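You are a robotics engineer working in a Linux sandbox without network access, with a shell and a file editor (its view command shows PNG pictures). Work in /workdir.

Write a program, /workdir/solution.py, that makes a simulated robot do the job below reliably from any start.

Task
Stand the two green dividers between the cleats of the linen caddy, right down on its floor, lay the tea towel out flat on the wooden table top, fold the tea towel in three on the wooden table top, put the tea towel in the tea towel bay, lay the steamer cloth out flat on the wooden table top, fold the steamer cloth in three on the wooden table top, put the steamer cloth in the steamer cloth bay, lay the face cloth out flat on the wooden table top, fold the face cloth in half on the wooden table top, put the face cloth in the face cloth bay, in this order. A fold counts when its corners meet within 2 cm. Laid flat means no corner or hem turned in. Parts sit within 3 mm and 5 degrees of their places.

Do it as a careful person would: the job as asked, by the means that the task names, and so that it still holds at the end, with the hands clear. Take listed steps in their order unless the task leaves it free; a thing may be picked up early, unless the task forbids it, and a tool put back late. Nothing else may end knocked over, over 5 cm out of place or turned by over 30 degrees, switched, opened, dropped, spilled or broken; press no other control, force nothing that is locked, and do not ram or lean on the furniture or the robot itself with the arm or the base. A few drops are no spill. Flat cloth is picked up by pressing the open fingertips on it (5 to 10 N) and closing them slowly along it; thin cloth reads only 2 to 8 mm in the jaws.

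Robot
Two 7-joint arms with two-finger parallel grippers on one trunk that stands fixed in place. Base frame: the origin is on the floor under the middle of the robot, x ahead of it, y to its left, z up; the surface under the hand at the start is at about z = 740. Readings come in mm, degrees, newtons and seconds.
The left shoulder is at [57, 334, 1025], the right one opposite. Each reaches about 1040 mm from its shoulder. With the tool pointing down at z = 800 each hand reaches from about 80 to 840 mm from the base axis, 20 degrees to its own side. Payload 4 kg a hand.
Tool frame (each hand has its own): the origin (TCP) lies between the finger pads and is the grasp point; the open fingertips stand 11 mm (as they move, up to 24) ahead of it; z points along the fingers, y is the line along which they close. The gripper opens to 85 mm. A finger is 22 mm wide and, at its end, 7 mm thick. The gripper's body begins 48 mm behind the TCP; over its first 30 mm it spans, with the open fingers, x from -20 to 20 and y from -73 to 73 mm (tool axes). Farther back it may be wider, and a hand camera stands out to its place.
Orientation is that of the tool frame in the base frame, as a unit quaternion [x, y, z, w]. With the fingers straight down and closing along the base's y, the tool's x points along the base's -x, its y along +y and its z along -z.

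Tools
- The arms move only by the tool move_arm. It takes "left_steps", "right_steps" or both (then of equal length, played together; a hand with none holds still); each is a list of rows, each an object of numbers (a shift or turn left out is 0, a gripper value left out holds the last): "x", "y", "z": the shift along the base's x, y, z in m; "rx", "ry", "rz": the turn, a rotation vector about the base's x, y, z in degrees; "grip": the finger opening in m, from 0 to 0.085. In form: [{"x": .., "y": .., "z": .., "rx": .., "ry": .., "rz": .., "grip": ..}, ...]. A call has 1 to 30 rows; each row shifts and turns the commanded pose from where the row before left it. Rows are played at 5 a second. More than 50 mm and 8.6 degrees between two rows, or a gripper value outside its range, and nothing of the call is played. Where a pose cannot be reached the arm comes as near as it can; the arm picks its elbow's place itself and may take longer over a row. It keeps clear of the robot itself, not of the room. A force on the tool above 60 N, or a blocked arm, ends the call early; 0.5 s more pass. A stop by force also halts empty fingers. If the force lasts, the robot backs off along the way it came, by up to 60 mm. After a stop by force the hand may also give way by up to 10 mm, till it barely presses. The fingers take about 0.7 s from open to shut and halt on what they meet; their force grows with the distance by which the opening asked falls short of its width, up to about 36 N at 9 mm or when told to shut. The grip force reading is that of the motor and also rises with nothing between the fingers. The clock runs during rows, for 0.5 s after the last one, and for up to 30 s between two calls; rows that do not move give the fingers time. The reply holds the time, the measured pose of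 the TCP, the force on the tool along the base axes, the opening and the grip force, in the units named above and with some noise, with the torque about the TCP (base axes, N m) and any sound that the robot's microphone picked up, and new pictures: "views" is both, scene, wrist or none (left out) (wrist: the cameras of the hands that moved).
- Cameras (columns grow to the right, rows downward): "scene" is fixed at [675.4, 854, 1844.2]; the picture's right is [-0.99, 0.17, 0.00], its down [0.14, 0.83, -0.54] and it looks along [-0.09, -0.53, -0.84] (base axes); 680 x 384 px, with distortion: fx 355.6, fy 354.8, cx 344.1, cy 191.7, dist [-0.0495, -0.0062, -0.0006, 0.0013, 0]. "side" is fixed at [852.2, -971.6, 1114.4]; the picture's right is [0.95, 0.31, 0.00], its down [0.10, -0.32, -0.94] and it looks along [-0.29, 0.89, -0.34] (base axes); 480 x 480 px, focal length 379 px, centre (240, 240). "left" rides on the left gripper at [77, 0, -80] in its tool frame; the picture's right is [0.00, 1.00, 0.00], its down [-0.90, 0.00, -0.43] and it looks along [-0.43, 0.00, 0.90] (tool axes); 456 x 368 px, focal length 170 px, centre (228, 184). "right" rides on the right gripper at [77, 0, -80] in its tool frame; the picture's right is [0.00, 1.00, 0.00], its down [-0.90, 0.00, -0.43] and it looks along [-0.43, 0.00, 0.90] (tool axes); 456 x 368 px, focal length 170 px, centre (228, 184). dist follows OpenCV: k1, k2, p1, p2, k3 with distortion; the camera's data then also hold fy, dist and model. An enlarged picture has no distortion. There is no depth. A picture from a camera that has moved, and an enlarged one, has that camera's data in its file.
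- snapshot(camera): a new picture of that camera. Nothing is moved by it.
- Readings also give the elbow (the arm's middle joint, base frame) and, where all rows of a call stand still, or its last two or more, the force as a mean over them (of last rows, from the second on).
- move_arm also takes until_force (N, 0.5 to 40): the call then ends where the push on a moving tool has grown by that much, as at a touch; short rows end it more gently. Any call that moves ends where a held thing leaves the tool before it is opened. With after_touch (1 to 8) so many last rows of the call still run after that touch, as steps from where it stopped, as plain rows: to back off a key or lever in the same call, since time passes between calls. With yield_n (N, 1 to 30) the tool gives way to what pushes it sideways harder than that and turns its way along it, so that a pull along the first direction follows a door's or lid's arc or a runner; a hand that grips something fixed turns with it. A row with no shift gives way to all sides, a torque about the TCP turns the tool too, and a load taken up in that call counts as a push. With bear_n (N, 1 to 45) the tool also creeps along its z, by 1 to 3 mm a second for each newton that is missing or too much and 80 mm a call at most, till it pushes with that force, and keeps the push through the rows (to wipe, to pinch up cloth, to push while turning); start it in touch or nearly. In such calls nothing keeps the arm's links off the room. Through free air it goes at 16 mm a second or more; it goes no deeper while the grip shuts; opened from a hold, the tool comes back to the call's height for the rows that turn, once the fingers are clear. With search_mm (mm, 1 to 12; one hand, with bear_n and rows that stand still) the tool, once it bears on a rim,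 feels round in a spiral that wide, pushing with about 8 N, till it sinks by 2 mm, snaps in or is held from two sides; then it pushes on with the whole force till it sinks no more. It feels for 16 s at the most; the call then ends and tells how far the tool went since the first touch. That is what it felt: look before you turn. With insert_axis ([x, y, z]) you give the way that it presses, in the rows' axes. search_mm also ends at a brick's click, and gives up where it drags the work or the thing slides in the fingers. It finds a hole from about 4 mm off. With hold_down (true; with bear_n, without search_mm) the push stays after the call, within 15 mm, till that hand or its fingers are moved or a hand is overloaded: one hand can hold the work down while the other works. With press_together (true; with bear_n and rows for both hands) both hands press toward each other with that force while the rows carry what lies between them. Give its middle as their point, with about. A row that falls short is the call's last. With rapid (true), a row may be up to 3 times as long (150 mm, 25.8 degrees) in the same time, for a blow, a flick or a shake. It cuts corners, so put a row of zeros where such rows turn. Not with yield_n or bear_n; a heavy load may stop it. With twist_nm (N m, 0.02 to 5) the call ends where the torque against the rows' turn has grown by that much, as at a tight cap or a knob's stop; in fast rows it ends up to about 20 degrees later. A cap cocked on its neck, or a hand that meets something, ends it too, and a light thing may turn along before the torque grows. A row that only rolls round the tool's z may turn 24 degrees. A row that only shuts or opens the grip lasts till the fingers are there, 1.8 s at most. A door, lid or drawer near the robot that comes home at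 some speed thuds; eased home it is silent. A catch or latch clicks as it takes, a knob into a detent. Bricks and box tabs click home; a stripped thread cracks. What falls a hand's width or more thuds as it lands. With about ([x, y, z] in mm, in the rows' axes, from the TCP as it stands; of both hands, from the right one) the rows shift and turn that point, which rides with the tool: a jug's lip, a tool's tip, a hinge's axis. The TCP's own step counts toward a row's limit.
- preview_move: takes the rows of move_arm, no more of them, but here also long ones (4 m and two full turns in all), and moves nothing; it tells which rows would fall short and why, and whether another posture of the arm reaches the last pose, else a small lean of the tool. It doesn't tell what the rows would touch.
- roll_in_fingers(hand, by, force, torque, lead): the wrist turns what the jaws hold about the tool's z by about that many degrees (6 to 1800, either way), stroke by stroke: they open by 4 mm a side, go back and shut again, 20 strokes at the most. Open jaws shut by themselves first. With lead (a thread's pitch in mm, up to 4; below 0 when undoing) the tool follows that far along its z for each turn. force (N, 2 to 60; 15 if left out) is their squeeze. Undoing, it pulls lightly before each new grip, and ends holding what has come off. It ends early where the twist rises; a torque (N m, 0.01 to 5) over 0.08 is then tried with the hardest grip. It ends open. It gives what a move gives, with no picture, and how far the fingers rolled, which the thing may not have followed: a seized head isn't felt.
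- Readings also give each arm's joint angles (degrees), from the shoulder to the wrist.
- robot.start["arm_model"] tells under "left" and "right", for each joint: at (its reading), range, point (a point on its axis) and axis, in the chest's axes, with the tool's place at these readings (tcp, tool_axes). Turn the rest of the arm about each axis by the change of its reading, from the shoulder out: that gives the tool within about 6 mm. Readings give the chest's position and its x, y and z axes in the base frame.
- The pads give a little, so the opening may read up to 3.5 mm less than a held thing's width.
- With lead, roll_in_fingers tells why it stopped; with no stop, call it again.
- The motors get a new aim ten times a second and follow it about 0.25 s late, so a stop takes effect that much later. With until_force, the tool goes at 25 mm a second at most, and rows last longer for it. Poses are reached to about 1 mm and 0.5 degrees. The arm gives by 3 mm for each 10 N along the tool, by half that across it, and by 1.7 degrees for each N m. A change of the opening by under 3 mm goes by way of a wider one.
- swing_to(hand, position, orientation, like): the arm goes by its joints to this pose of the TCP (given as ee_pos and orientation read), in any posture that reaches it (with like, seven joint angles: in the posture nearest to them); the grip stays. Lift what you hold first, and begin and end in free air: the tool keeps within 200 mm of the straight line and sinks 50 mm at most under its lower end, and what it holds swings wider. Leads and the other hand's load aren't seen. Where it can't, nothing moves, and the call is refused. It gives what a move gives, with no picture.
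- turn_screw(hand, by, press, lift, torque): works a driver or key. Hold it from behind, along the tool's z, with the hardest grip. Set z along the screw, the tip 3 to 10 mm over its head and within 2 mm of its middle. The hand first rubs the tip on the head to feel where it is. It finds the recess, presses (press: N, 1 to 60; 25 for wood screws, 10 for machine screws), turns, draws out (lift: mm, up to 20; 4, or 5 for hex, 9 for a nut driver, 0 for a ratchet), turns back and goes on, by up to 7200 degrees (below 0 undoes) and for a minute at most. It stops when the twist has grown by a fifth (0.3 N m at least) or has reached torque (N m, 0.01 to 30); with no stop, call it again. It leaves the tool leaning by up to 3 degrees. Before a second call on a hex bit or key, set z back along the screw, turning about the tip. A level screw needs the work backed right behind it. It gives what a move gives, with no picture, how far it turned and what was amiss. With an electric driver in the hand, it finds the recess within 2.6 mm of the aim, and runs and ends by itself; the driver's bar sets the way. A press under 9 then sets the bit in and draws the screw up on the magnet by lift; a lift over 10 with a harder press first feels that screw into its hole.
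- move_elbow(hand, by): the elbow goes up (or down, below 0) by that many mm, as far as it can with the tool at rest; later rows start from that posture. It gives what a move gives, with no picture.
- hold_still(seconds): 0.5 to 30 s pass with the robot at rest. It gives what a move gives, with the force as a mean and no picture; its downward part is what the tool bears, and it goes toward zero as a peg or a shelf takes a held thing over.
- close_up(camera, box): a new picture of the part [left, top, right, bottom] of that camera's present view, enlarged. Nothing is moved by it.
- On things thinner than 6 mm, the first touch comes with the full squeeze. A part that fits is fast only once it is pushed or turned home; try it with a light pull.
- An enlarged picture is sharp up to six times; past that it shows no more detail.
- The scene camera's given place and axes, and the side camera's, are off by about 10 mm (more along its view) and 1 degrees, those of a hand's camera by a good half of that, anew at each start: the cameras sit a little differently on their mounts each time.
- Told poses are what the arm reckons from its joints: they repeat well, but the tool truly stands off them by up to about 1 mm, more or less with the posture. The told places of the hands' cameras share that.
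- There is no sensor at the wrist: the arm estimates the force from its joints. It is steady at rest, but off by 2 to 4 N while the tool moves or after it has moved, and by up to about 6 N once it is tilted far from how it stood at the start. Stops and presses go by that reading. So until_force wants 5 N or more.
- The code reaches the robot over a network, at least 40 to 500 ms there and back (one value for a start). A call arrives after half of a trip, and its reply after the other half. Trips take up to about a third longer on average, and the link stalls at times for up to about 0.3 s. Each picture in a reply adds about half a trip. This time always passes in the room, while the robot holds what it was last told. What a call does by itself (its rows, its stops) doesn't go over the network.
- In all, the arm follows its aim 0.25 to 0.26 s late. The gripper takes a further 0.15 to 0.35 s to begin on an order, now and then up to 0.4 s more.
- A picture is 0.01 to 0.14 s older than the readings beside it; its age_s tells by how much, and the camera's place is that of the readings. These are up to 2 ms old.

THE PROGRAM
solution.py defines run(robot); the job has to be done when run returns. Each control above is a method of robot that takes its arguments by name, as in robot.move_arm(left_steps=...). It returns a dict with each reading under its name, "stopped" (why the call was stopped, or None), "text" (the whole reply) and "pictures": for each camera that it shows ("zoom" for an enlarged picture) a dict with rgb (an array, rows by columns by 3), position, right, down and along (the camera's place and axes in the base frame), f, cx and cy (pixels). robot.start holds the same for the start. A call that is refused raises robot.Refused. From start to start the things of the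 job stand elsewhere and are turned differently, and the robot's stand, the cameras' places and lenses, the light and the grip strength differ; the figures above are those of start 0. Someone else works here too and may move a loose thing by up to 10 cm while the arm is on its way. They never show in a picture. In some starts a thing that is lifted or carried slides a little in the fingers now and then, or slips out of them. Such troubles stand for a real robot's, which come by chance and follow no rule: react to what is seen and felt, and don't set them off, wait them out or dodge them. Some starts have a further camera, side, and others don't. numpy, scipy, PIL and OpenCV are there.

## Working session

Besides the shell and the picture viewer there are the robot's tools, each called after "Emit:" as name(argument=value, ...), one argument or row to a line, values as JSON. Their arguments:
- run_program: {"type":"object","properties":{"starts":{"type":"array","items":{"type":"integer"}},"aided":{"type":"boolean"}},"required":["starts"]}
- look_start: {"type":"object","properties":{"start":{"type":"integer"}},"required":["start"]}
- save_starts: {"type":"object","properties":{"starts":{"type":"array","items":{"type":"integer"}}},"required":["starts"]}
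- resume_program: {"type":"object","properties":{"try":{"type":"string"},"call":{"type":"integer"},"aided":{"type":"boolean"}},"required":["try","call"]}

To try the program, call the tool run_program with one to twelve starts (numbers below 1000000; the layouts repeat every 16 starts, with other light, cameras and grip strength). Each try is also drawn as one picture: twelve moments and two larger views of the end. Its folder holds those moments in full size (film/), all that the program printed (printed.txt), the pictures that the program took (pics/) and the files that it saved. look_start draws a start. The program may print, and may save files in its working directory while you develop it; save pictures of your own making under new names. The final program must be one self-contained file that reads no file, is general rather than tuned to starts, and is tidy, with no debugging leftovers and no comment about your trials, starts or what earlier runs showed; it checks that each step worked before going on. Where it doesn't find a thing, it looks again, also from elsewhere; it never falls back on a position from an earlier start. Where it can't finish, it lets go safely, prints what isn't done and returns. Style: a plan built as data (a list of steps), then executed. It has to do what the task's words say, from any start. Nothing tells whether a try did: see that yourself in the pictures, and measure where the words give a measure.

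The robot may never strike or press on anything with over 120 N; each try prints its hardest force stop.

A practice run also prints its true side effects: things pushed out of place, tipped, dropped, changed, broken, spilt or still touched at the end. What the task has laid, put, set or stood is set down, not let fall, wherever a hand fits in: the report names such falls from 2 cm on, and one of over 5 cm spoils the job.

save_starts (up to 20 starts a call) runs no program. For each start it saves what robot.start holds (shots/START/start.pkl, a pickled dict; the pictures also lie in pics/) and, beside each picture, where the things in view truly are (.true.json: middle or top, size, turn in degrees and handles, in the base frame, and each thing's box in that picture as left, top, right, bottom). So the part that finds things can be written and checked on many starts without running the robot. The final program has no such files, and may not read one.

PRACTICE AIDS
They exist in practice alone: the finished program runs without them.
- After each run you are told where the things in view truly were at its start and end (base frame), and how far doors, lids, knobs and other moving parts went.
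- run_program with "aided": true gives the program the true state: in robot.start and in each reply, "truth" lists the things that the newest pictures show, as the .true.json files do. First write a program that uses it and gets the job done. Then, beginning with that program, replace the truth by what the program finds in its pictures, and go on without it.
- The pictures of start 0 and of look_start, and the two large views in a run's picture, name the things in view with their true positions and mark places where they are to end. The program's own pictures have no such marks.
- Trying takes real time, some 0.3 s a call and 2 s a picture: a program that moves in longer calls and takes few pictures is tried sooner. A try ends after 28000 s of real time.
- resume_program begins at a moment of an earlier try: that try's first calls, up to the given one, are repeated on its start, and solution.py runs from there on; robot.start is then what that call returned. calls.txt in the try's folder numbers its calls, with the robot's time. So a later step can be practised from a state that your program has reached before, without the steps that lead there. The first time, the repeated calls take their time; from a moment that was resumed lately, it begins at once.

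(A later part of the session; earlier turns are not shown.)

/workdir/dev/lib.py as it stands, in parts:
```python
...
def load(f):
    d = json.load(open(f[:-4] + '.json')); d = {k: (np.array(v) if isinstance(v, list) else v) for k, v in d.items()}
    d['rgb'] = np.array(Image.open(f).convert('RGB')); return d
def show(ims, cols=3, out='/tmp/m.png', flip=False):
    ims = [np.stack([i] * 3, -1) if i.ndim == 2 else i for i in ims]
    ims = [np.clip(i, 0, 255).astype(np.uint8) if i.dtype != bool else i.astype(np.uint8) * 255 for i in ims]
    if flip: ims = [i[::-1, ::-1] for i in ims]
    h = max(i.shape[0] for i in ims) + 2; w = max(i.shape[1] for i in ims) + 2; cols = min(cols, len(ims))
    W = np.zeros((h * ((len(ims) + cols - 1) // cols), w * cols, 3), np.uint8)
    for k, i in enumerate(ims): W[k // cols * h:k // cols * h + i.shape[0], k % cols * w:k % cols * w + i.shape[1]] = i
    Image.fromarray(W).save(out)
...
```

View /tmp/m.png

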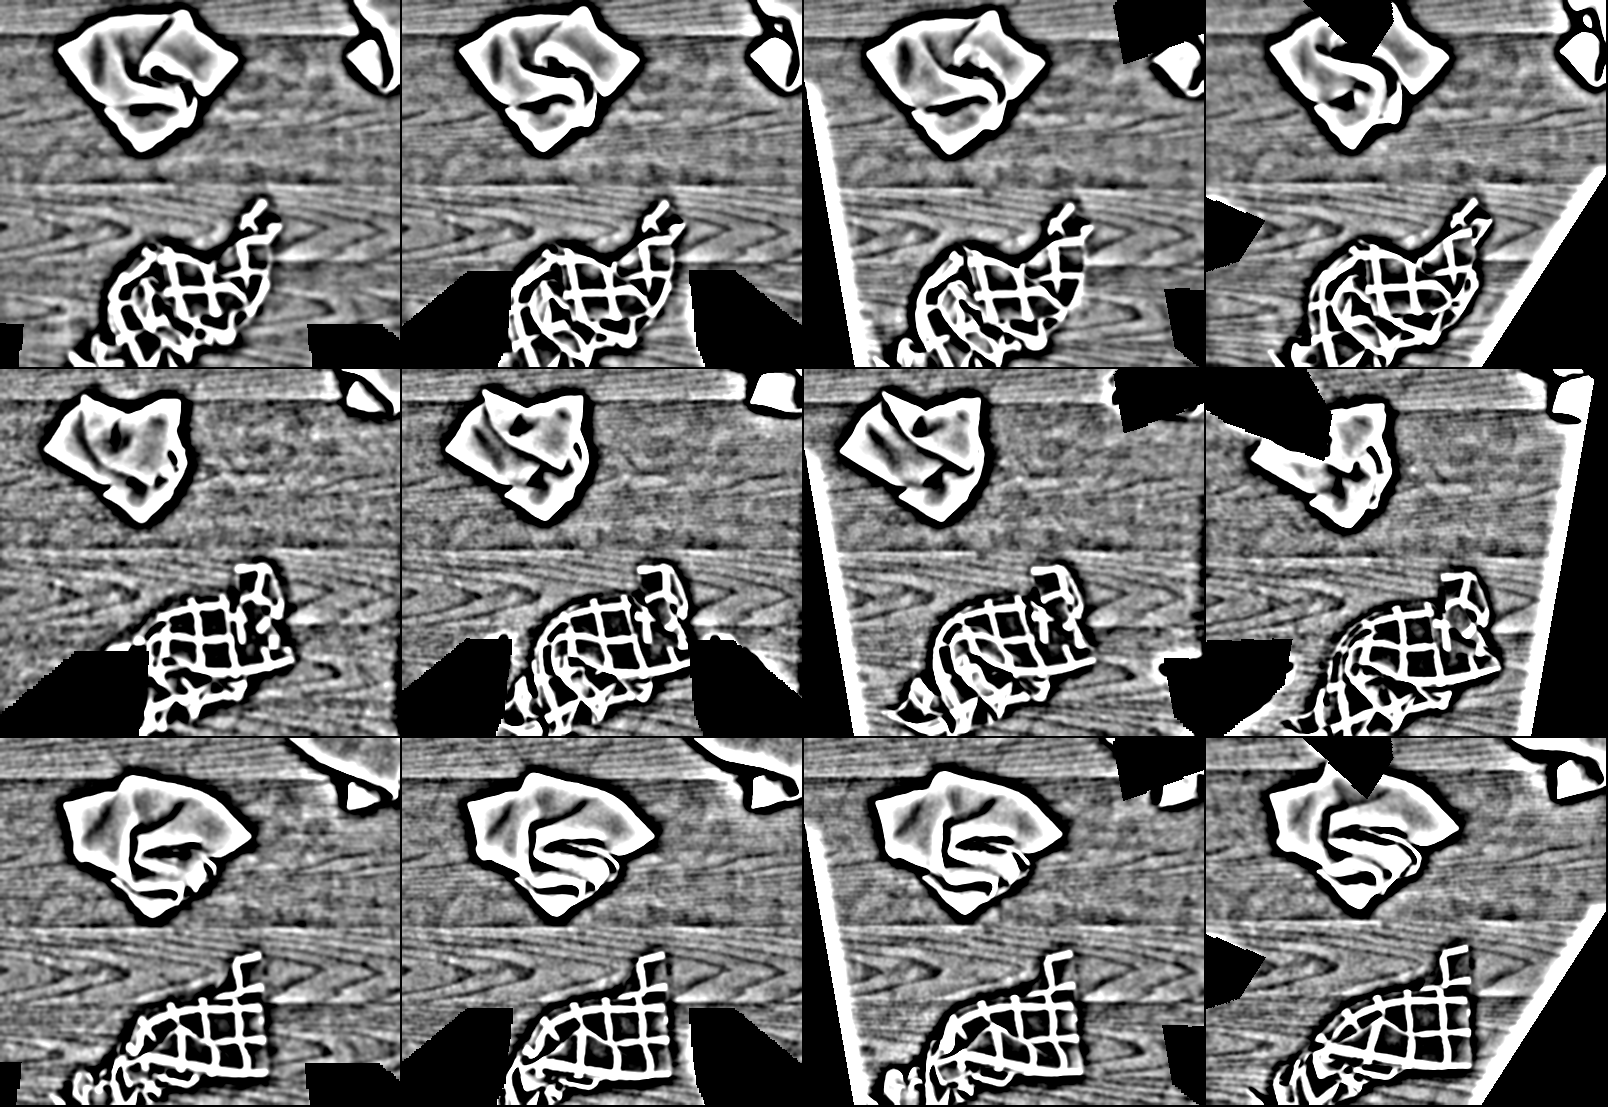

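```bash
cd /workdir; ls; ls dev runs; cat dev/p0_head.py dev/p1_arms.py dev/p2_view.py
```

```text
dev
dump.py
pics
runs
shots
solution.py
start0
dev:
base.py
dbg.py
e1.py
e2.py
e3.py
e4.py
lib.py
mont.py
p0_head.py
p1_arms.py
p2_view.py

runs:
002_start0
003_start0
003_start3
003_start5
004_start0
004_start1
004_start2
004_start26
004_start27
004_start28
004_start29
004_start3
004_start4
004_start5
004_start6
004_start9
005_start0
005_start1
005_start2
005_start3
005_start4
005_start5
"""Fit the dividers into the linen caddy, then flatten, fold and stow three cloths."""
import itertools
import math
from collections import namedtuple

import cv2
import numpy as np
from scipy.optimize import least_squares
from scipy.spatial.transform import Rotation

HANDS = ("left", "right")
UP = np.array([0.0, 0.0, 1.0])


class Trouble(Exception):
    """A step did not work out as planned."""


def unit(v):
    v = np.asarray(v, float)
    return v / max(np.linalg.norm(v), 1e-9)


def length(v):
    return float(np.linalg.norm(v))


def across(v):
    """The plane vector v turned a quarter to the left."""
    return np.array([-v[1], v[0]])


def at(xy, z):
    return np.array([xy[0], xy[1], z], float)


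def heading(v):
    return math.degrees(math.atan2(v[1], v[0]))


def bearing(degrees):
    return np.array([math.cos(math.radians(degrees)), math.sin(math.radians(degrees))])


def wrap(degrees, period=360.0):
    return (degrees + period / 2) % period - period / 2


# ---------------------------------------------------------------- arms

Pose = namedtuple("Pose", "pos rot grip", defaults=(None, None, None))

WRIST_TO_TCP = 309.5
UPPER_ARM, FOREARM = 421.0, 314.5


def tool(yaw=0.0, pitch=0.0, roll=0.0):
    """Fingers down, camera on the side that yaw points to; pitch swings the fingertips to that side, roll to the left."""
    return Rotation.from_euler("ZYX", [yaw, -pitch, 180.0 + roll], degrees=True)


def tip_reach(opening):
    """How far the fingertips stand ahead of the TCP at this opening."""
    return math.sqrt(57.5 ** 2 - (opening / 2 - 5.5) ** 2) - 33.0


class Arms:
    """Moves both arms through absolute poses and knows what they can reach."""

    def __init__(self, robot):
        self.robot = robot
        self.state = dict(robot.start)
        self.model = robot.start["arm_model"]
        self.chest = np.array(robot.start["chest position"], float)
        self.shoulder = {h: self.chest + self.model[h]["point"][1] for h in HANDS}
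        self.aim = {h: self.measured(h) for h in HANDS}

    def measured(self, hand):
        return Pose(np.array(self.state[hand + "_ee_pos"], float), Rotation.from_quat(self.state[hand + "_orientation"]))

    def opening(self, hand):
        return self.state[hand + "_opening"]

    def force(self, hand):
        return np.array(self.state[hand + "_force"], float)

    def slack(self, hand, pose):
        """Room left before the pose is out of reach with the elbow up, in mm or degrees; below 0 if it is."""
        fingers, camera_side = pose.rot.apply(UP), pose.rot.apply([1, 0, 0])
        span = pose.pos - WRIST_TO_TCP * fingers - self.shoulder[hand]
        reach = length(span)
        if reach > 722:
            return 722 - reach
        along = (UPPER_ARM ** 2 - FOREARM ** 2 + reach ** 2) / (2 * reach)
        sideways = unit(np.cross(UP, span))
        elbow = along * unit(span) + math.sqrt(max(UPPER_ARM ** 2 - along ** 2, 0)) * np.cross(unit(span), sideways)
        wrist_bend = math.degrees(math.acos(np.clip(unit(span - elbow) @ fingers, -1, 1)))
        twist = math.degrees(math.atan2(camera_side @ sideways, camera_side @ np.cross(fingers, sideways)))
        return min(722 - reach, reach - 290, 110 - wrist_bend, 145 - abs(twist))

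    def forward(self, hand, joints):
        """Tool pose and Jacobian for joint angles in degrees."""
        model = self.model[hand]
        rot, shift, axes, points = np.eye(3), np.zeros(3), [], []
        for axis, point, turn in zip(np.array(model["axis"]), np.array(model["point"]), np.radians(joints - model["at"])):
            axes.append(rot @ axis)
            points.append(rot @ point + shift)
            step = Rotation.from_rotvec(unit(axis) * turn).as_matrix()
            rot, shift = rot @ step, shift + rot @ (point - step @ point)
        tcp = rot @ model["tcp"] + shift
        jacobian = np.vstack([np.cross(axes, tcp - points).T / 300, np.transpose(axes)])
        return Pose(tcp + self.chest, Rotation.from_matrix(rot @ np.transpose(model["tool_axes"]))), jacobian

    def posture(self, hand, pose):
        """Joint angles that reach the pose with the elbow straight up."""
        joints = np.array([-heading(pose.pos - self.shoulder[hand]), 25, 0, 85, 0, 60, 0], float)
        if self.model[hand]["axis"][0][2] > 0:
            joints[0] *= -1
        free = [0, 1, 3, 4, 5, 6]
        for _ in range(60):
            now, jacobian = self.forward(hand, joints)
            error = np.r_[(pose.pos - now.pos) / 300, (pose.rot * now.rot.inv()).as_rotvec()]
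            if length(error) < 1e-3:
                break
            j = jacobian[:, free]
            joints[free] += np.clip(np.degrees(j.T @ np.linalg.solve(j @ j.T + 0.003 * np.eye(6), error)), -15, 15)
        return wrap(joints)

    def swing(self, hand, pose):
        """Go to the pose by the joints, ending with the elbow up."""
        self.state.update(self.robot.swing_to(hand=hand, position=pose.pos.tolist(), orientation=pose.rot.as_quat().tolist(),
                                              like=self.posture(hand, pose).tolist()))
        self.aim[hand] = self.measured(hand)

    def rows(self, paths, speed, rapid):
        """Rows that take the hands through their waypoints in step; leaves aim at the ends."""
        shift_limit, turn_limit = (149.0, 25.0) if rapid else (49.5, 8.4)
        rows = {h: [] for h in paths}
        for leg in itertools.zip_longest(*paths.values(), fillvalue=Pose()):
            changes = {}
            for hand, goal in zip(paths, leg):
                start = self.aim[hand]
                end = Pose(start.pos if goal.pos is None else goal.pos, start.rot if goal.rot is None else goal.rot)
                changes[hand] = (end.pos - start.pos, (end.rot * start.rot.inv()).as_rotvec(degrees=True), goal.grip)
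                self.aim[hand] = end
            count = max(1, *(math.ceil(max(length(shift) / min(speed / 5, shift_limit), length(turn) / turn_limit) - 1e-6)
                             for shift, turn, _ in changes.values()))
            for hand, (shift, turn, grip) in changes.items():
                row = dict(zip(("x", "y", "z", "rx", "ry", "rz"), (np.r_[shift / 1000, turn] / count).tolist()))
                if grip is not None:
                    row["grip"] = grip / 1000
                rows[hand] += [row] * count
        return rows

    def move(self, paths, speed=250.0, **options):
        """Follow a pose or a list of poses with each hand named; tells whether they all arrived."""
        paths = {h: [p] if isinstance(p, Pose) else list(p) for h, p in paths.items()}
        rapid = speed > 250
        if rapid:
            options["rapid"] = True
        rows = self.rows(paths, speed, rapid)
        for first in range(0, max(map(len, rows.values())), 30):
            reply = self.robot.move_arm(**{h + "_steps": r[first:first + 30] for h, r in rows.items()}, **options)
            self.state.update(reply)
            if reply["stopped"] or "out of reach" in reply["text"]:
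                break
        arrived = not reply["stopped"] and "out of reach" not in reply["text"]
        for hand in paths:
            now = self.measured(hand)
            astray = length(now.pos - self.aim[hand].pos) > 6 or (now.rot * self.aim[hand].rot.inv()).magnitude() > 0.05
            if astray or not arrived or "bear_n" in options:
                self.aim[hand] = now
                arrived = arrived and (not astray or "bear_n" in options)
        return arrived

    def go(self, paths, speed=250.0):
        """A move that has to arrive."""
        if not self.move(paths, speed):
            raise Trouble("the arm did not get there: %s" % (self.state["stopped"] or "out of reach"))


# ---------------------------------------------------------------- pictures

FINGER_SHADOW = [(-0.50, 0.20), (-0.34, 0.20), (-0.36, 0.45), (-0.52, 0.85), (0.52, 0.85), (0.36, 0.45), (0.34, 0.20),
                 (0.50, 0.20), (0.85, 0.50), (1.5, 0.55), (1.5, 1.3), (-1.5, 1.3), (-1.5, 0.55), (-0.85, 0.50)]


class View:
    """One picture with the geometry of its camera; mount is the correction of a hand camera's told place."""

    def __init__(self, picture, mount=np.zeros(6), on_hand=True):
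        self.picture = picture
        self.on_hand = on_hand
        told = Rotation.from_matrix(np.transpose([picture[k] for k in ("right", "down", "along")]))
        self.axes = (told * Rotation.from_rotvec(mount[3:], degrees=True)).as_matrix()
        self.eye = picture["position"] + told.apply(mount[:3])
        self.focal = np.array([picture["f"], picture.get("fy", picture["f"])])
        self.centre = np.array([picture["cx"], picture["cy"]]) - 0.5
        self.lens = picture.get("dist", np.zeros(5))

    def slopes(self, points):
        local = (np.asarray(points, float) - self.eye) @ self.axes
        return local[..., :2] / np.maximum(local[..., 2:], 1.0)

    def pixels(self, points):
        slopes = self.slopes(points)
        r2 = np.minimum((slopes ** 2).sum(-1, keepdims=True), 2.5)
        return slopes * (1 + self.lens[0] * r2 + self.lens[1] * r2 ** 2) * self.focal + self.centre

    def rays(self, pixels):
        slopes = (np.asarray(pixels, float) - self.centre) / self.focal
        return np.concatenate([slopes, np.ones_like(slopes[..., :1])], -1) @ self.axes.T

    def on_level(self, pixels, z):
        rays = self.rays(pixels)
        return (self.eye + rays * (z - self.eye[2]) / rays[..., 2:])[..., :2]

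    def clear_part(self):
        """The pixels that the hand's own open fingers do not cover."""
        clear = np.ones(self.picture["rgb"].shape[:2], np.uint8)
        if self.on_hand:
            cv2.fillPoly(clear, [np.int32(np.array(FINGER_SHADOW) * self.focal + self.centre)], 0)
        return clear


class Plan:
    """A view redrawn as a map of one level: rows run along x, columns along y."""

    def __init__(self, view, low, high, z, cell=1.0):
        self.view, self.low, self.z, self.cell = view, np.array(low, float), z, cell
        xs, ys = (np.arange(a, b, cell) for a, b in zip(low, high))
        grid = np.stack(np.broadcast_arrays(xs[:, None], ys[None, :], z), -1)
        where = view.pixels(grid).astype(np.float32)
        self.rgb = cv2.remap(view.picture["rgb"], where, None, cv2.INTER_CUBIC)
        self.seen = cv2.remap(cv2.erode(view.clear_part(), np.ones((3, 3)), borderValue=0), where, None, cv2.INTER_NEAREST) > 0

    def xy(self, cells):
        """Base-frame places of (column, row) cells."""
        return self.low + np.asarray(cells, float)[..., ::-1] * self.cell

    def cells(self, xy):
        return ((np.asarray(xy, float) - self.low) / self.cell)[..., ::-1]
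```

```bash
cd /workdir; cat dev/dbg.py dev/lib.py dev/mont.py dev/e3.py dev/e4.py
```

```text
# ---- development helpers
import time, pickle, json
import os, builtins
_LOG = open('log.txt', 'w', buffering=1)
def print(*a, **k): builtins.print(*a, **k, file=_LOG)
def say(*a): builtins.print(*a); print(*a)
class Spy:
    def __init__(s, robot, verbose=True):
        s._r = robot; s.start = robot.start; s.Refused = robot.Refused; s.truth = {}; s.n = 0; s.verbose = verbose; s.t0 = time.time(); s.clock = 0
        s._take(robot.start)
    def _take(s, r):
        seen = {}
        for t in r.get('truth', []) or []: seen.setdefault(t['name'], []).append(t)
        s.truth.update(seen)
        s.clock = r.get('clock', s.clock)
    def __getattr__(s, name):
        f = getattr(s._r, name)
        def call(**kw):
            s.n += 1
            r = f(**kw); s._take(r)
            if s.verbose and 'clock' in r:
                hands = [h for h in HANDS if h + '_steps' in kw or kw.get('hand') == h]
                o = {k: v for k, v in kw.items() if k in ('until_force', 'bear_n', 'rapid')}
                n = max([len(kw.get(h + '_steps', [])) for h in HANDS])
                print('  #%d t=%.1f real=%.0f %s %d %s' % (s.n, r['clock'], time.time() - s.t0, name, n, o or ''), ' | '.join('%s %s F%s o%.1f/%.0f j%s' % (h[0].upper(), r[h + '_ee_pos'], r[h + '_force'], r[h + '_opening'], r[h + '_finger_force'], np.round(r[h + '_joint angles']).astype(int).tolist()) for h in hands))
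                if r['stopped']: print('     STOP', r['stopped'][:110])
                for l in r['text'].split('\n'):
                    if 'reach' in l or 'sound' in l or 'clear' in l or 'heard' in l: print('     !', l[:200])
            return r
        return call
    def corners(s, name, show=True):
        t = s.truth[name][0]
        if show: print('  TRUTH', name, np.array(t['own_corners']).astype(int).tolist(), t['lies_open'], t['top_z'])
        return np.array(t['own_corners'])
    def zoom(s, cam, P, half):
        c = s.start['pictures'].get(cam) if 'pictures' in s.start else None
        if c is None or c.get('rgb') is None:
            if not hasattr(s, '_cams'): s._cams = {}
            if cam not in s._cams: s._cams[cam] = s.snapshot(camera=cam)['pictures'][cam]
            c = s._cams[cam]
        d = np.array(P) - c['position']; z = d @ c['along']
        u = c['cx'] + c['f'] * (d @ c['right']) / z; v = c['cy'] + c['f'] * (d @ c['down']) / z
        H, W = c['rgb'].shape[:2]; hv = c['f'] * half / z; hu = hv * W / H
        box = [int(max(0, u - hu)), int(max(0, v - hv)), int(min(W, u + hu)), int(min(H, v + hv))]
        return s.close_up(camera=cam, box=box)
def V(*a): return np.array(a, float)

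import pickle, json, glob, os, sys
from PIL import Image
for _f in sorted(glob.glob('/workdir/dev/p[0-9]*_*.py')): exec(compile(open(_f).read(), _f, 'exec'))
def load(f):
    d = json.load(open(f[:-4] + '.json')); d = {k: (np.array(v) if isinstance(v, list) else v) for k, v in d.items()}
    d['rgb'] = np.array(Image.open(f).convert('RGB')); return d
def show(ims, cols=3, out='/tmp/m.png', flip=False):
    ims = [np.stack([i] * 3, -1) if i.ndim == 2 else i for i in ims]
    ims = [np.clip(i, 0, 255).astype(np.uint8) if i.dtype != bool else i.astype(np.uint8) * 255 for i in ims]
    if flip: ims = [i[::-1, ::-1] for i in ims]
    h = max(i.shape[0] for i in ims) + 2; w = max(i.shape[1] for i in ims) + 2; cols = min(cols, len(ims))
    W = np.zeros((h * ((len(ims) + cols - 1) // cols), w * cols, 3), np.uint8)
    for k, i in enumerate(ims): W[k // cols * h:k // cols * h + i.shape[0], k % cols * w:k % cols * w + i.shape[1]] = i
    Image.fromarray(W).save(out)
def V(*a): return np.array(a, float)
import sys
from PIL import Image, ImageDraw
def mont(files, out='/tmp/m.png', cols=3, scale=1.0):
    ims=[Image.open(f).convert('RGB') for f in files]
    ims=[i.resize((int(i.width*scale),int(i.height*scale)),Image.LANCZOS) for i in ims]
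    w=max(i.width for i in ims);h=max(i.height for i in ims)
    cols=min(cols,len(ims))
    W=Image.new('RGB',(w*cols,h*((len(ims)+cols-1)//cols)))
    for k,(i,f) in enumerate(zip(ims,files)):
        d=ImageDraw.Draw(i); t=f.split('/')[-1][:-4]; d.rectangle([0,0,6*len(t)+4,12],fill=(0,0,0)); d.text((2,0),t,fill=(255,255,0))
        W.paste(i,((k%cols)*w,(k//cols)*h))
    W.save(out)
if __name__=='__main__':
    mont(sys.argv[3:],cols=int(sys.argv[1]),scale=float(sys.argv[2]))
def run(robot):
    robot = Spy(robot)
    a = Arms(robot)
    log = []
    def shot(h, box=None):
        r = robot.snapshot(camera=h) if box is None else robot.close_up(camera=h, box=box)
        log.append((h, a.measured(h).pos, a.measured(h).rot.as_quat(), list(r['pictures'].values())[0], a.opening(h)))
    for h, y in (('left', 400), ('right', -250)):
        try:
            a.swing(h, Pose(V(520, y, 1130), tool(0, 15)))
        except robot.Refused as e:
            print('REFUSED', e)
    shot('left'); shot('right')
    robot.snapshot(camera='scene')
    c = np.array(robot.truth['linen caddy'][0]['centre'])
    L = c[:2] + [-50, 620]
    for k, (yaw, pitch, d, z) in enumerate([(0, 20, (-40, 0), 950), (100, 0, (0, 0), 1000), (-100, 0, (0, 0), 930), (0, 0, (0, 0), 860)]):
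        a.move({'right': Pose(at(c[:2] + d, z), tool(yaw, pitch)), 'left': Pose(at(L + d, z), tool(yaw, pitch))}, speed=600)
        shot('left'); shot('right')
    a.move({'right': Pose(at(c[:2] + [-100, 150], 860), tool(0, 0))})
    shot('right'); shot('right', [152, 60, 304, 182])
    a.move({'right': Pose(at(c[:2] + [-68, 60], 830), tool(90, 0))})
    shot('right'); shot('right', [152, 0, 304, 122])
    pickle.dump((log, robot.truth), open('cal.pkl', 'wb'))
TZ = 740.0
def stance(a, hand, xy, z, closing, yaws=None):
    """Least tilted reachable pose with the fingertips' middle at xy, z, closing along this heading."""
    best = None
    az = heading(np.array(xy) - a.shoulder[hand][:2])
    for yaw in yaws or (closing + 90, closing - 90):
        for pitch in (0, 8, -8, 16, -16, 24, -24, 32, 40):
            R = tool(yaw, pitch)
            P = Pose(at(xy, z + 11 * abs(math.sin(math.radians(pitch)))) - 24 * R.apply(UP), R)
            if a.slack(hand, P) > 0:
                c = abs(pitch) + 0.05 * abs(wrap(yaw - az))
                if best is None or c < best[0]: best = (c, P, yaw, pitch)
                break
    return best
def twist(a, h, P):
    return wrap(heading(P.rot.apply([0, -1, 0])) - 90 - heading(P.pos - a.shoulder[h]))
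def travel(a, goals, z=880, speed=250):
    paths = {}
    for h, G in goals.items():
        S = a.aim[h]
        t0, t1 = twist(a, h, S), twist(a, h, G)
        m = (S.pos + G.pos) / 2; m[2] = max(m[2], z)
        R = Rotation.concatenate([S.rot, G.rot]).mean() if abs(t0 - t1) < 150 else tool(heading(m - a.shoulder[h]) + (t0 + t1) / 2, 10)
        paths[h] = [Pose(at(S.pos, max(S.pos[2], min(z, G.pos[2])))), Pose(m, R, G.grip), G]
    return a.move(paths, speed)
def up(P, dz, grip=None): return Pose(P.pos + dz * UP, P.rot, grip)
def pinch(a, poses, w, high=8, step=6):
    travel(a, {h: up(P, 70, w) for h, P in poses.items()})
    a.move({h: up(P, high) for h, P in poses.items()}, 150)
    a.move({h: [Pose()] * 3 for h in poses}, bear_n=7)
    gs = list(np.arange(w - step, 2.9, -step)) + [0, 0]
    a.move({h: [Pose(a.aim[h].pos + [0.02 * (k + 1), 0, 0], None, float(g)) for k, g in enumerate(gs)] + [Pose(grip=0.0)] for h in poses}, bear_n=7)
def dividers(robot, a):
    c = np.array(robot.truth['linen caddy'][0]['centre'])
    for d, off in zip(sorted(DIV, key=lambda d: -d['centre'][1]), (68.5, -61.5)):
        yaw = wrap(d['yaw'] - 35, 180) + 35
        _, P, yaw, pitch = stance(a, 'right', d['centre'][:2], 760, 0, [yaw])
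        travel(a, {'right': up(P, 60, 24)})
        a.move({'right': [P, Pose(grip=0.0)]}, 120)
        G = Rotation.from_euler('z', 90 - yaw, degrees=True) * P.rot
        Q = Pose(V(c[0] + off, c[1], 766) - 24 * G.apply(UP), G)
        a.move({'right': [up(P, 62), up(Q, 56)]})
        a.move({'right': up(Q, 43)}, 60)
        a.move({'right': up(Q, -3)}, 25, until_force=10)
        print('INSERT', a.measured('right').pos - Q.pos)
        a.move({'right': [Pose(grip=30.0), up(Q, 90)]})
def look(robot, a, xy):
    R = tool(0, 15)
    travel(a, {'left': Pose(at(xy, 1120) - [90, 0, 0], R, 85.0), 'right': Pose(V(470, -250, 950), tool(0, 10))})
    robot.close_up(camera='left', box=[86, 0, 370, 229])
def hang_lay(robot, a, name, k, start, end, L):
    c = robot.corners(name); m = np.array(robot.truth[name][0]['centre'])
    d = unit((m - c[k])[:2])
    _, P, yaw, pitch = stance(a, 'left', c[k][:2] + 12 * d, TZ, heading(d))
    pinch(a, {'left': P}, 36, 20 if name == 'face cloth' else 10)
    u = unit(end - start)
    yaw1 = wrap(yaw + heading(-u) - heading(d))
    if abs(yaw1) > 100: yaw1 = wrap(yaw1, 180)
    def pose(xy, z):
        az = heading(xy - a.shoulder['left'][:2]); lean = np.interp(z, [900, 1250], [0, 40]) + max(0, length(xy - a.shoulder['left'][:2]) - 690) / 4
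        R = Rotation.from_rotvec(-at(across(bearing(az)), 0) * lean, degrees=True) * tool(yaw1)
        return Pose(at(xy, z) - 24 * R.apply(UP), R)
    a.move({'left': [up(P, 120), pose((P.pos[:2] + start) / 2, TZ + L * 0.8), pose(start, TZ + L + 25)]})
    a.move({'left': [Pose()] * 2 + [pose(start + (end - start) * s, TZ + z) for s, z in ((0.05, L - 10), (0.25, L * 0.72), (0.8, L * 0.15), (0.95, 22), (1, 10))] + [Pose(grip=25.0), pose(end + 25 * u, TZ + 14), pose(end + 30 * u, TZ + 80)]}, 200)
SIZE = {'tea towel': (240, 380), 'steamer cloth': (250, 250), 'face cloth': (240, 240)}
def exposed(robot, name):
    c = robot.corners(name); m = np.array(robot.truth[name][0]['centre'])
    return int(np.argmax([length((q - m)[:2]) - 2 * (q[2] - 741) - 0.2 * max(0, q[0] - 750) for q in c]))
def spread(robot, a, name, i, j, near, edge, W, L):
    c = robot.corners(name); m = np.array(robot.truth[name][0]['centre'])
    if c[i][1] < c[j][1]: i, j = j, i
    poses, yaws = {}, {}
    for h, k, final in (('left', i, -45), ('right', j, 45)):
        d = unit((m - c[k])[:2])
        _, poses[h], yaw, _ = stance(a, h, c[k][:2] + 12 * d, TZ, heading(d))
        yaws[h] = wrap(yaw + final - heading(d))
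        if abs(yaws[h]) > 100: yaws[h] = wrap(yaws[h], 180)
    pinch(a, poses, 36, 20 if name == 'face cloth' else 10)
    yc = edge + 40 + W / 2
    def pair(x, z, gap):
        out = {}
        for h, s in (('left', 1), ('right', -1)):
            xy = V(x, yc + s * gap / 2)
            az = heading(xy - a.shoulder[h][:2]); lean = np.interp(z, [900, 1250], [0, 40]) + max(0, length(xy - a.shoulder[h][:2]) - 660) / 4
            R = Rotation.from_rotvec(-at(across(bearing(az)), 0) * lean, degrees=True) * tool(yaws[h])
            out[h] = Pose(at(xy, z) - 24 * R.apply(UP), R)
        return out
    def play(seq, speed=250, **k): return a.move({h: [s[h] for s in seq] for h in HANDS}, speed, **k)
    x0, x1 = near + 25, near + 25 + L + 40
    play([{h: up(P, 120) for h, P in poses.items()}, pair(x1 - 50, TZ + L, W - 90), pair(x1, TZ + L + 40, W - 70)])
    robot.zoom('scene', V(x1, yc, TZ + L / 2), 300)
    play([pair(x1, TZ + L + 40, W + 60)], 40, until_force=5)
    gap = length(a.aim['left'].pos + 24 * a.aim['left'].rot.apply(UP) - a.aim['right'].pos - 24 * a.aim['right'].rot.apply(UP))
    robot.zoom('scene', V(x1, yc, TZ + L / 2), 300)
    c = robot.corners(name); say('GAP', round(gap), [round(length(c[k] - c[k - 1])) for k in range(4)])
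    gap -= 6
    play([pair(x1 + (x0 - x1) * s, TZ + z, gap) for s, z in ((0.05, L - 10), (0.25, L * 0.72), (0.8, L * 0.15), (0.95, 22), (1, 9))], 200)
    robot.zoom('side', V(x0, yc - gap / 2, TZ), 70)
    play([{h: Pose(grip=22.0) for h in HANDS}, pair(x0 - 28, TZ + 7, gap + 20), pair(x0 - 35, TZ + 80, gap + 20)], 100)
    look(robot, a, V(near + L / 2, yc))
    c = robot.corners(name); say('LAID', robot.truth[name][0]['lies_open'], [round(length(c[k] - c[k - 1])) for k in range(4)])
def run(robot):
    global DIV
    say(os.getcwd())
    robot = Spy(robot)
    a = Arms(robot)
    for h, y in (('left', 400), ('right', -250)):
        a.swing(h, Pose(V(520, y, 1100), tool(0, 15)))
    robot.snapshot(camera='left'); robot.snapshot(camera='right')
    DIV = robot.truth['caddy divider']
    T = robot.truth['wooden table top'][0]['top']; near = T[0] - 337; edge = T[1] - 252
    dividers(robot, a)
    travel(a, {'right': Pose(V(470, -250, 950), tool(0, 10))})
    names = ['tea towel', 'steamer cloth', 'face cloth']
    name = names[int(abs(robot.start['left_ee_pos'][0] * 10)) % 3]
    say(name)
    others = [n for n in ('steamer cloth', 'tea towel', 'face cloth') if n != name]
    for n, y in zip(others, (770, 640)):
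        L = math.hypot(*SIZE[n])
        hang_lay(robot, a, n, exposed(robot, n), V(near + 60 + L, edge + y), V(near + 60, edge + y), L)
    look(robot, a, V(near + 300, edge + 500))
    W, L = SIZE[name]; D = math.hypot(W, L)
    k = exposed(robot, name)
    hang_lay(robot, a, name, k, V(near + 170, edge + 50), V(near + 170, edge + 50 + D), D)
    look(robot, a, V(near + 170, edge + 260))
    c = robot.corners(name)
    if name == 'tea towel': j = k ^ 1
    else: j = max(((k + 1) % 4, (k - 1) % 4), key=lambda j: abs(c[j][0] - near - 170))
    spread(robot, a, name, k, j, near, edge, W, L)
```

```bash
cd /workdir; ls start0/pics runs/005_start0 runs/005_start0/pics runs/004_start0/pics; python3 dev/mont.py 2 1.0 start0/pics/000_scene.png start0/pics/000_side.png; cat shots/0/pics/*scene.true.json | head -c 3500; ls shots/0 shots/0/pics
```

```text
runs/004_start0/pics:
000_left.json
000_left.png
000_right.json
000_right.png
000_scene.json
000_scene.png
000_side.json
000_side.png
005_left.json
005_left.png
006_right.json
006_right.png
007_scene.json
007_scene.png
009_left.json
009_left.png
010_right.json
010_right.png
012_left.json
012_left.png
013_right.json
013_right.png
016_left.json
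016_left.png
017_right.json
017_right.png
019_left.json
019_left.png
020_right.json
020_right.png
022_right.json
022_right.png
023_zoom.json
023_zoom.png
026_right.json
026_right.png
027_zoom.json
027_zoom.png

runs/005_start0:
calls.txt
film
film.png
log.txt
pics
printed.txt
solution.py

runs/005_start0/pics:
000_left.json
000_left.png
000_right.json
000_right.png
000_scene.json
000_scene.png
000_side.json
000_side.png
005_left.json
005_left.png
006_right.json
006_right.png

start0/pics:
000_left.json
000_left.png
000_right.json
000_right.png
000_scene.json
000_scene.png
000_side.json
000_side.png
{"time_s": 0.0, "things": [{"name": "caddy divider", "centre": [584.0, 6.0, 761.0], "size": [298.0, 12.0, 43.0], "yaw": 3.0, "tilt": 0, "foot_top_z": [740.0, 783.0], "box": [291, 150, 368, 169]}, {"name": "caddy divider", "centre": [542.0, -59.0, 761.0], "size": [298.0, 12.0, 43.0], "yaw": -1.0, "tilt": 0, "foot_top_z": [740.0, 783.0], "box": [301, 138, 362, 154]}, {"name": "tea towel", "centre": [402.0, 385.0, 756.0], "corners": [[536.0, 284.0, 741.0], [360.0, 509.0, 759.0], [336.0, 493.0, 758.0], [434.0, 277.0, 746.0]], "top_z": 797.0, "own_corners": [[360.0, 509.0, 759.0], [326.0, 453.0, 741.0], [536.0, 284.0, 741.0], [403.0, 390.0, 768.0]], "lies_open": 0.26, "box": [355, 215, 427, 275]}, {"name": "wooden table top", "top": [651.0, 150.0, 740.0], "size": [1180.0, 674.0], "yaw": -90.0}, {"name": "tea towel bay", "top": [434.0, -260.0, 746.0], "size": [300.0, 165.0], "yaw": -90.0}, {"name": "steamer cloth", "centre": [671.0, 411.0, 756.0], "corners": [[754.0, 387.0, 748.0], [711.0, 525.0, 741.0], [593.0, 424.0, 741.0], [701.0, 314.0, 741.0]], "top_z": 797.0, "own_corners": [[641.0, 472.0, 743.0], [671.0, 373.0, 741.0], [701.0, 314.0, 741.0], [711.0, 525.0, 741.0]], "lies_open":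 0.32, "box": [294, 237, 345, 298]}, {"name": "steamer cloth bay", "top": [588.0, -260.0, 746.0], "size": [300.0, 118.0], "yaw": -90.0}, {"name": "face cloth", "centre": [764.0, 107.0, 757.0], "corners": [[860.0, 47.0, 782.0], [809.0, 192.0, 744.0], [662.0, 142.0, 751.0], [847.0, 4.0, 743.0]], "top_z": 784.0, "own_corners": [[705.0, 182.0, 743.0], [727.0, 60.0, 743.0], [847.0, 4.0, 743.0], [809.0, 192.0, 744.0]], "lies_open": 0.34, "box": [258, 169, 314, 211]}, {"name": "face cloth bay", "top": [738.0, -260.0, 746.0], "size": [300.0, 158.0], "yaw": -90.0}, {"name": "linen caddy", "centre": [584.0, -260.0, 762.0], "size": [316.0, 481.0, 45.0], "yaw": -90.0, "tilt": 0, "foot_top_z": [740.0, 785.0], "box": [263, 78, 377, 149]}]}shots/0:
pics
start.pkl

shots/0/pics:
000_left.json
000_left.png
000_left.true.json
000_right.json
000_right.png
000_right.true.json
000_scene.json
000_scene.png
000_scene.true.json
000_side.json
000_side.png
000_side.true.json
```

View /tmp/m.png

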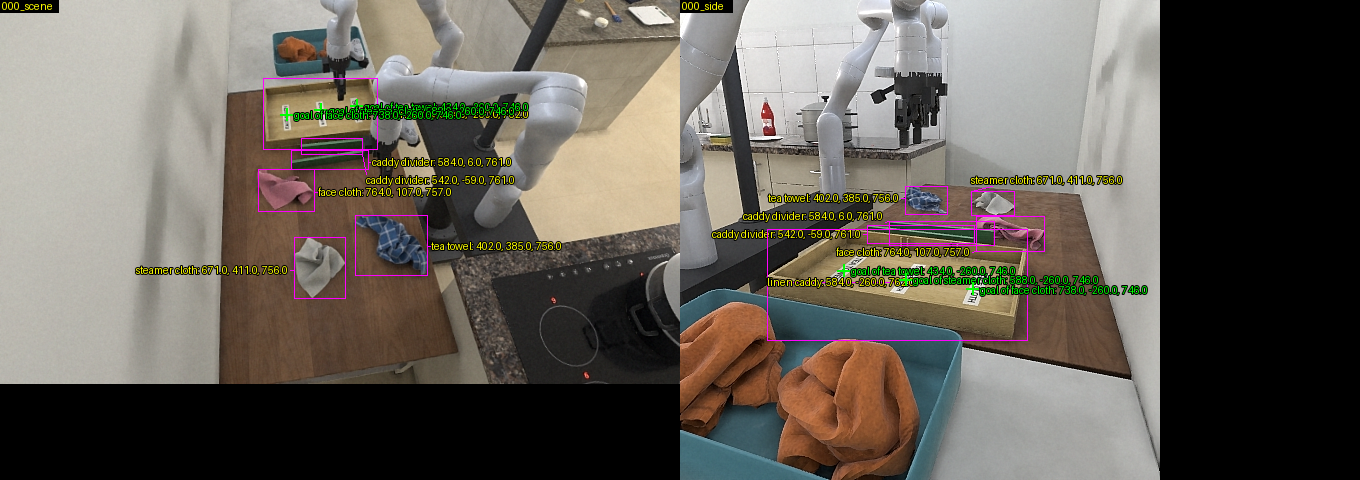

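```bash
cd /workdir; p=runs/004_start1/pics; ls $p | grep png | tr '\n' ' '; python3 dev/mont.py 4 1.0 $(ls $p/*.png | grep -v -e 000_ -e scene | head -12)
```

```text
000_left.png 000_right.png 000_scene.png 000_side.png 005_left.png 006_right.png 007_scene.png 009_left.png 010_right.png 012_left.png 013_right.png 016_left.png 017_right.png 020_left.png 021_right.png 023_right.png 024_zoom.png 027_right.png 028_zoom.png 
```

View /tmp/m.png

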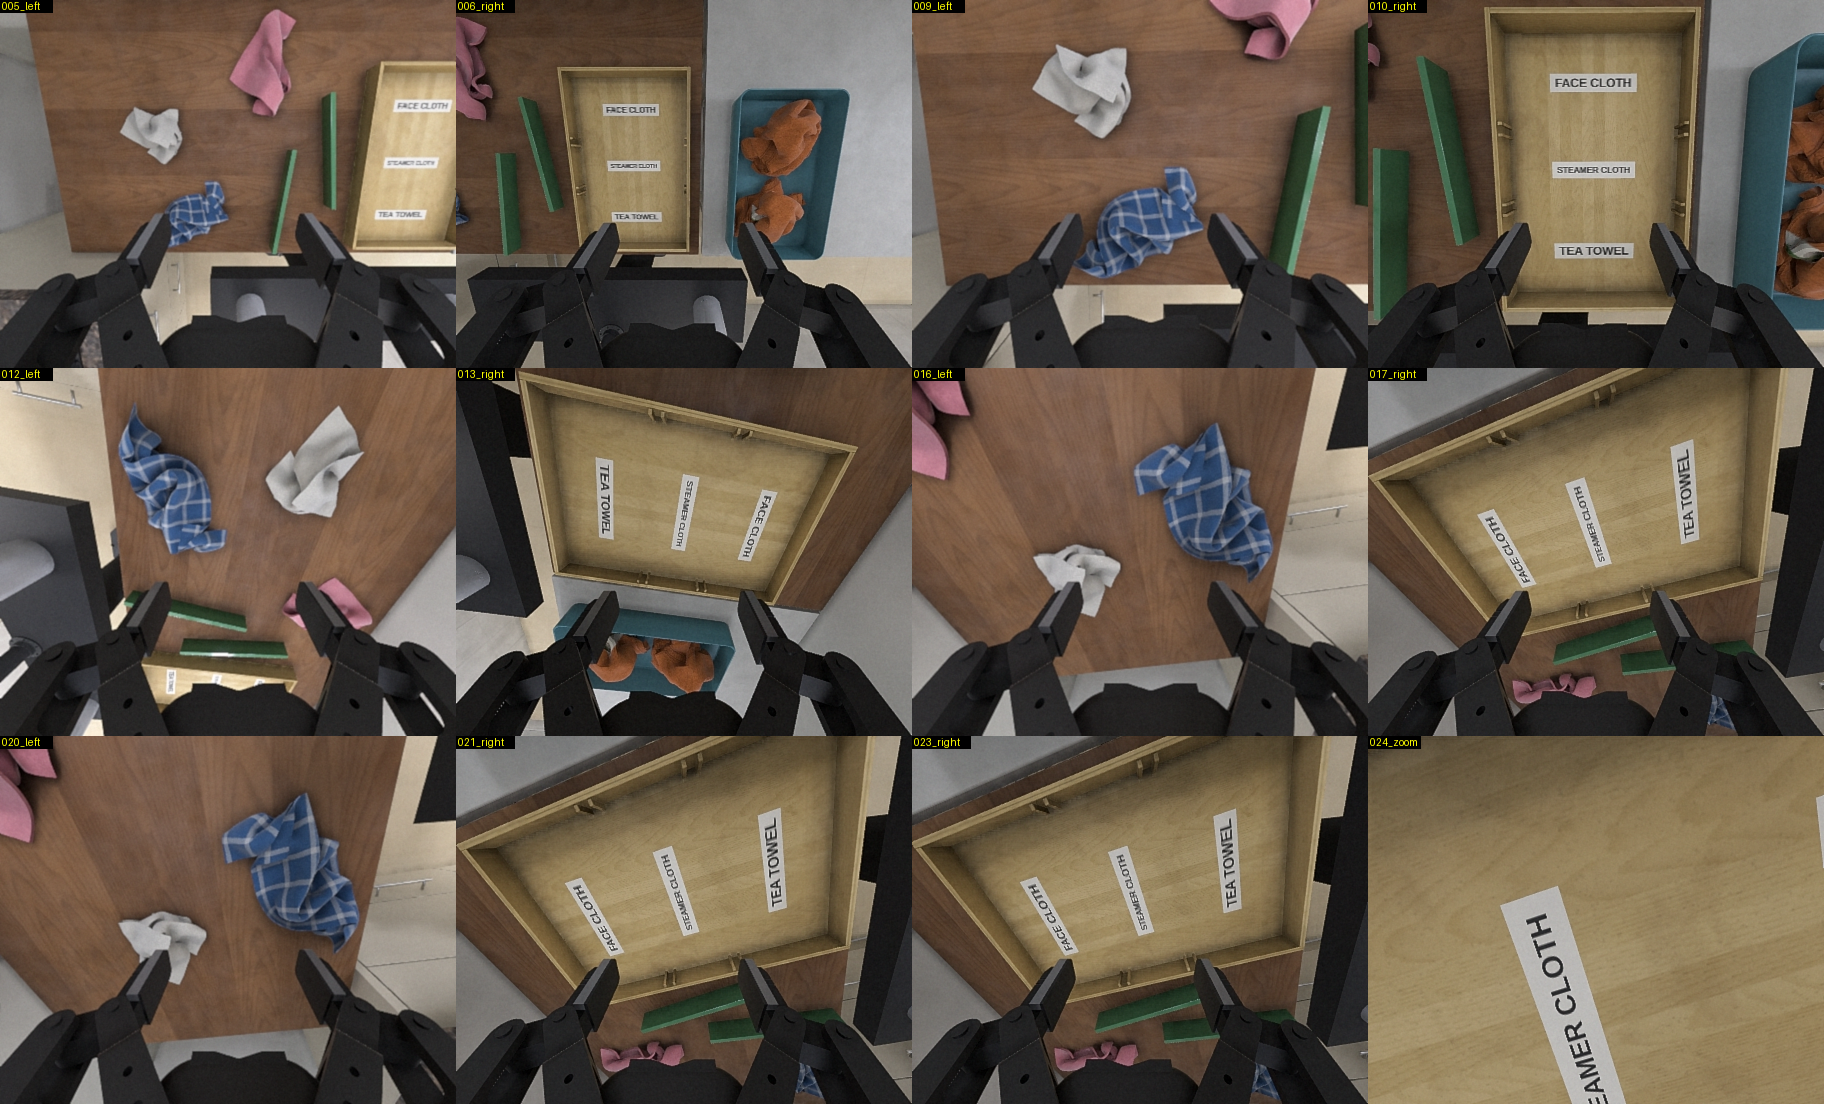

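```bash
cd /workdir; cat > /tmp/c1.py <<'EOF'
exec(open('/workdir/dev/lib.py').read())
ims=[]
for s in (0,1,2,3,4,5,6,9,26,27,28,29):
    log,truth=pickle.load(open(f'runs/004_start{s}/cal.pkl','rb'))
    for k in (0,1):
        p=log[k][3]
        rgb=cv2.GaussianBlur(p['rgb'].astype(np.float32),(0,0),0.8)+4
        u=np.log(rgb[...,0]/rgb[...,1]); v=np.log(rgb[...,2]/rgb[...,1])
        if k==0:
            H=np.histogram2d(v[:230].ravel(),u[:230].ravel(),bins=220,range=[[-0.8,0.8],[-0.8,0.8]])[0][::-1]
        else:
            H2=np.histogram2d(v[:230].ravel(),u[:230].ravel(),bins=220,range=[[-0.8,0.8],[-0.8,0.8]])[0][::-1]
    im=np.stack([np.log1p(H)*60,np.log1p(H2)*60,np.zeros_like(H)],-1); im[110,:,2]=200; im[:,110,2]=200
    ims.append(np.hstack([cv2.resize(log[0][3]['rgb'],(273,220)),im]))
show(ims,4)
EOF
python3 /tmp/c1.py
```

```text
(no output)
```

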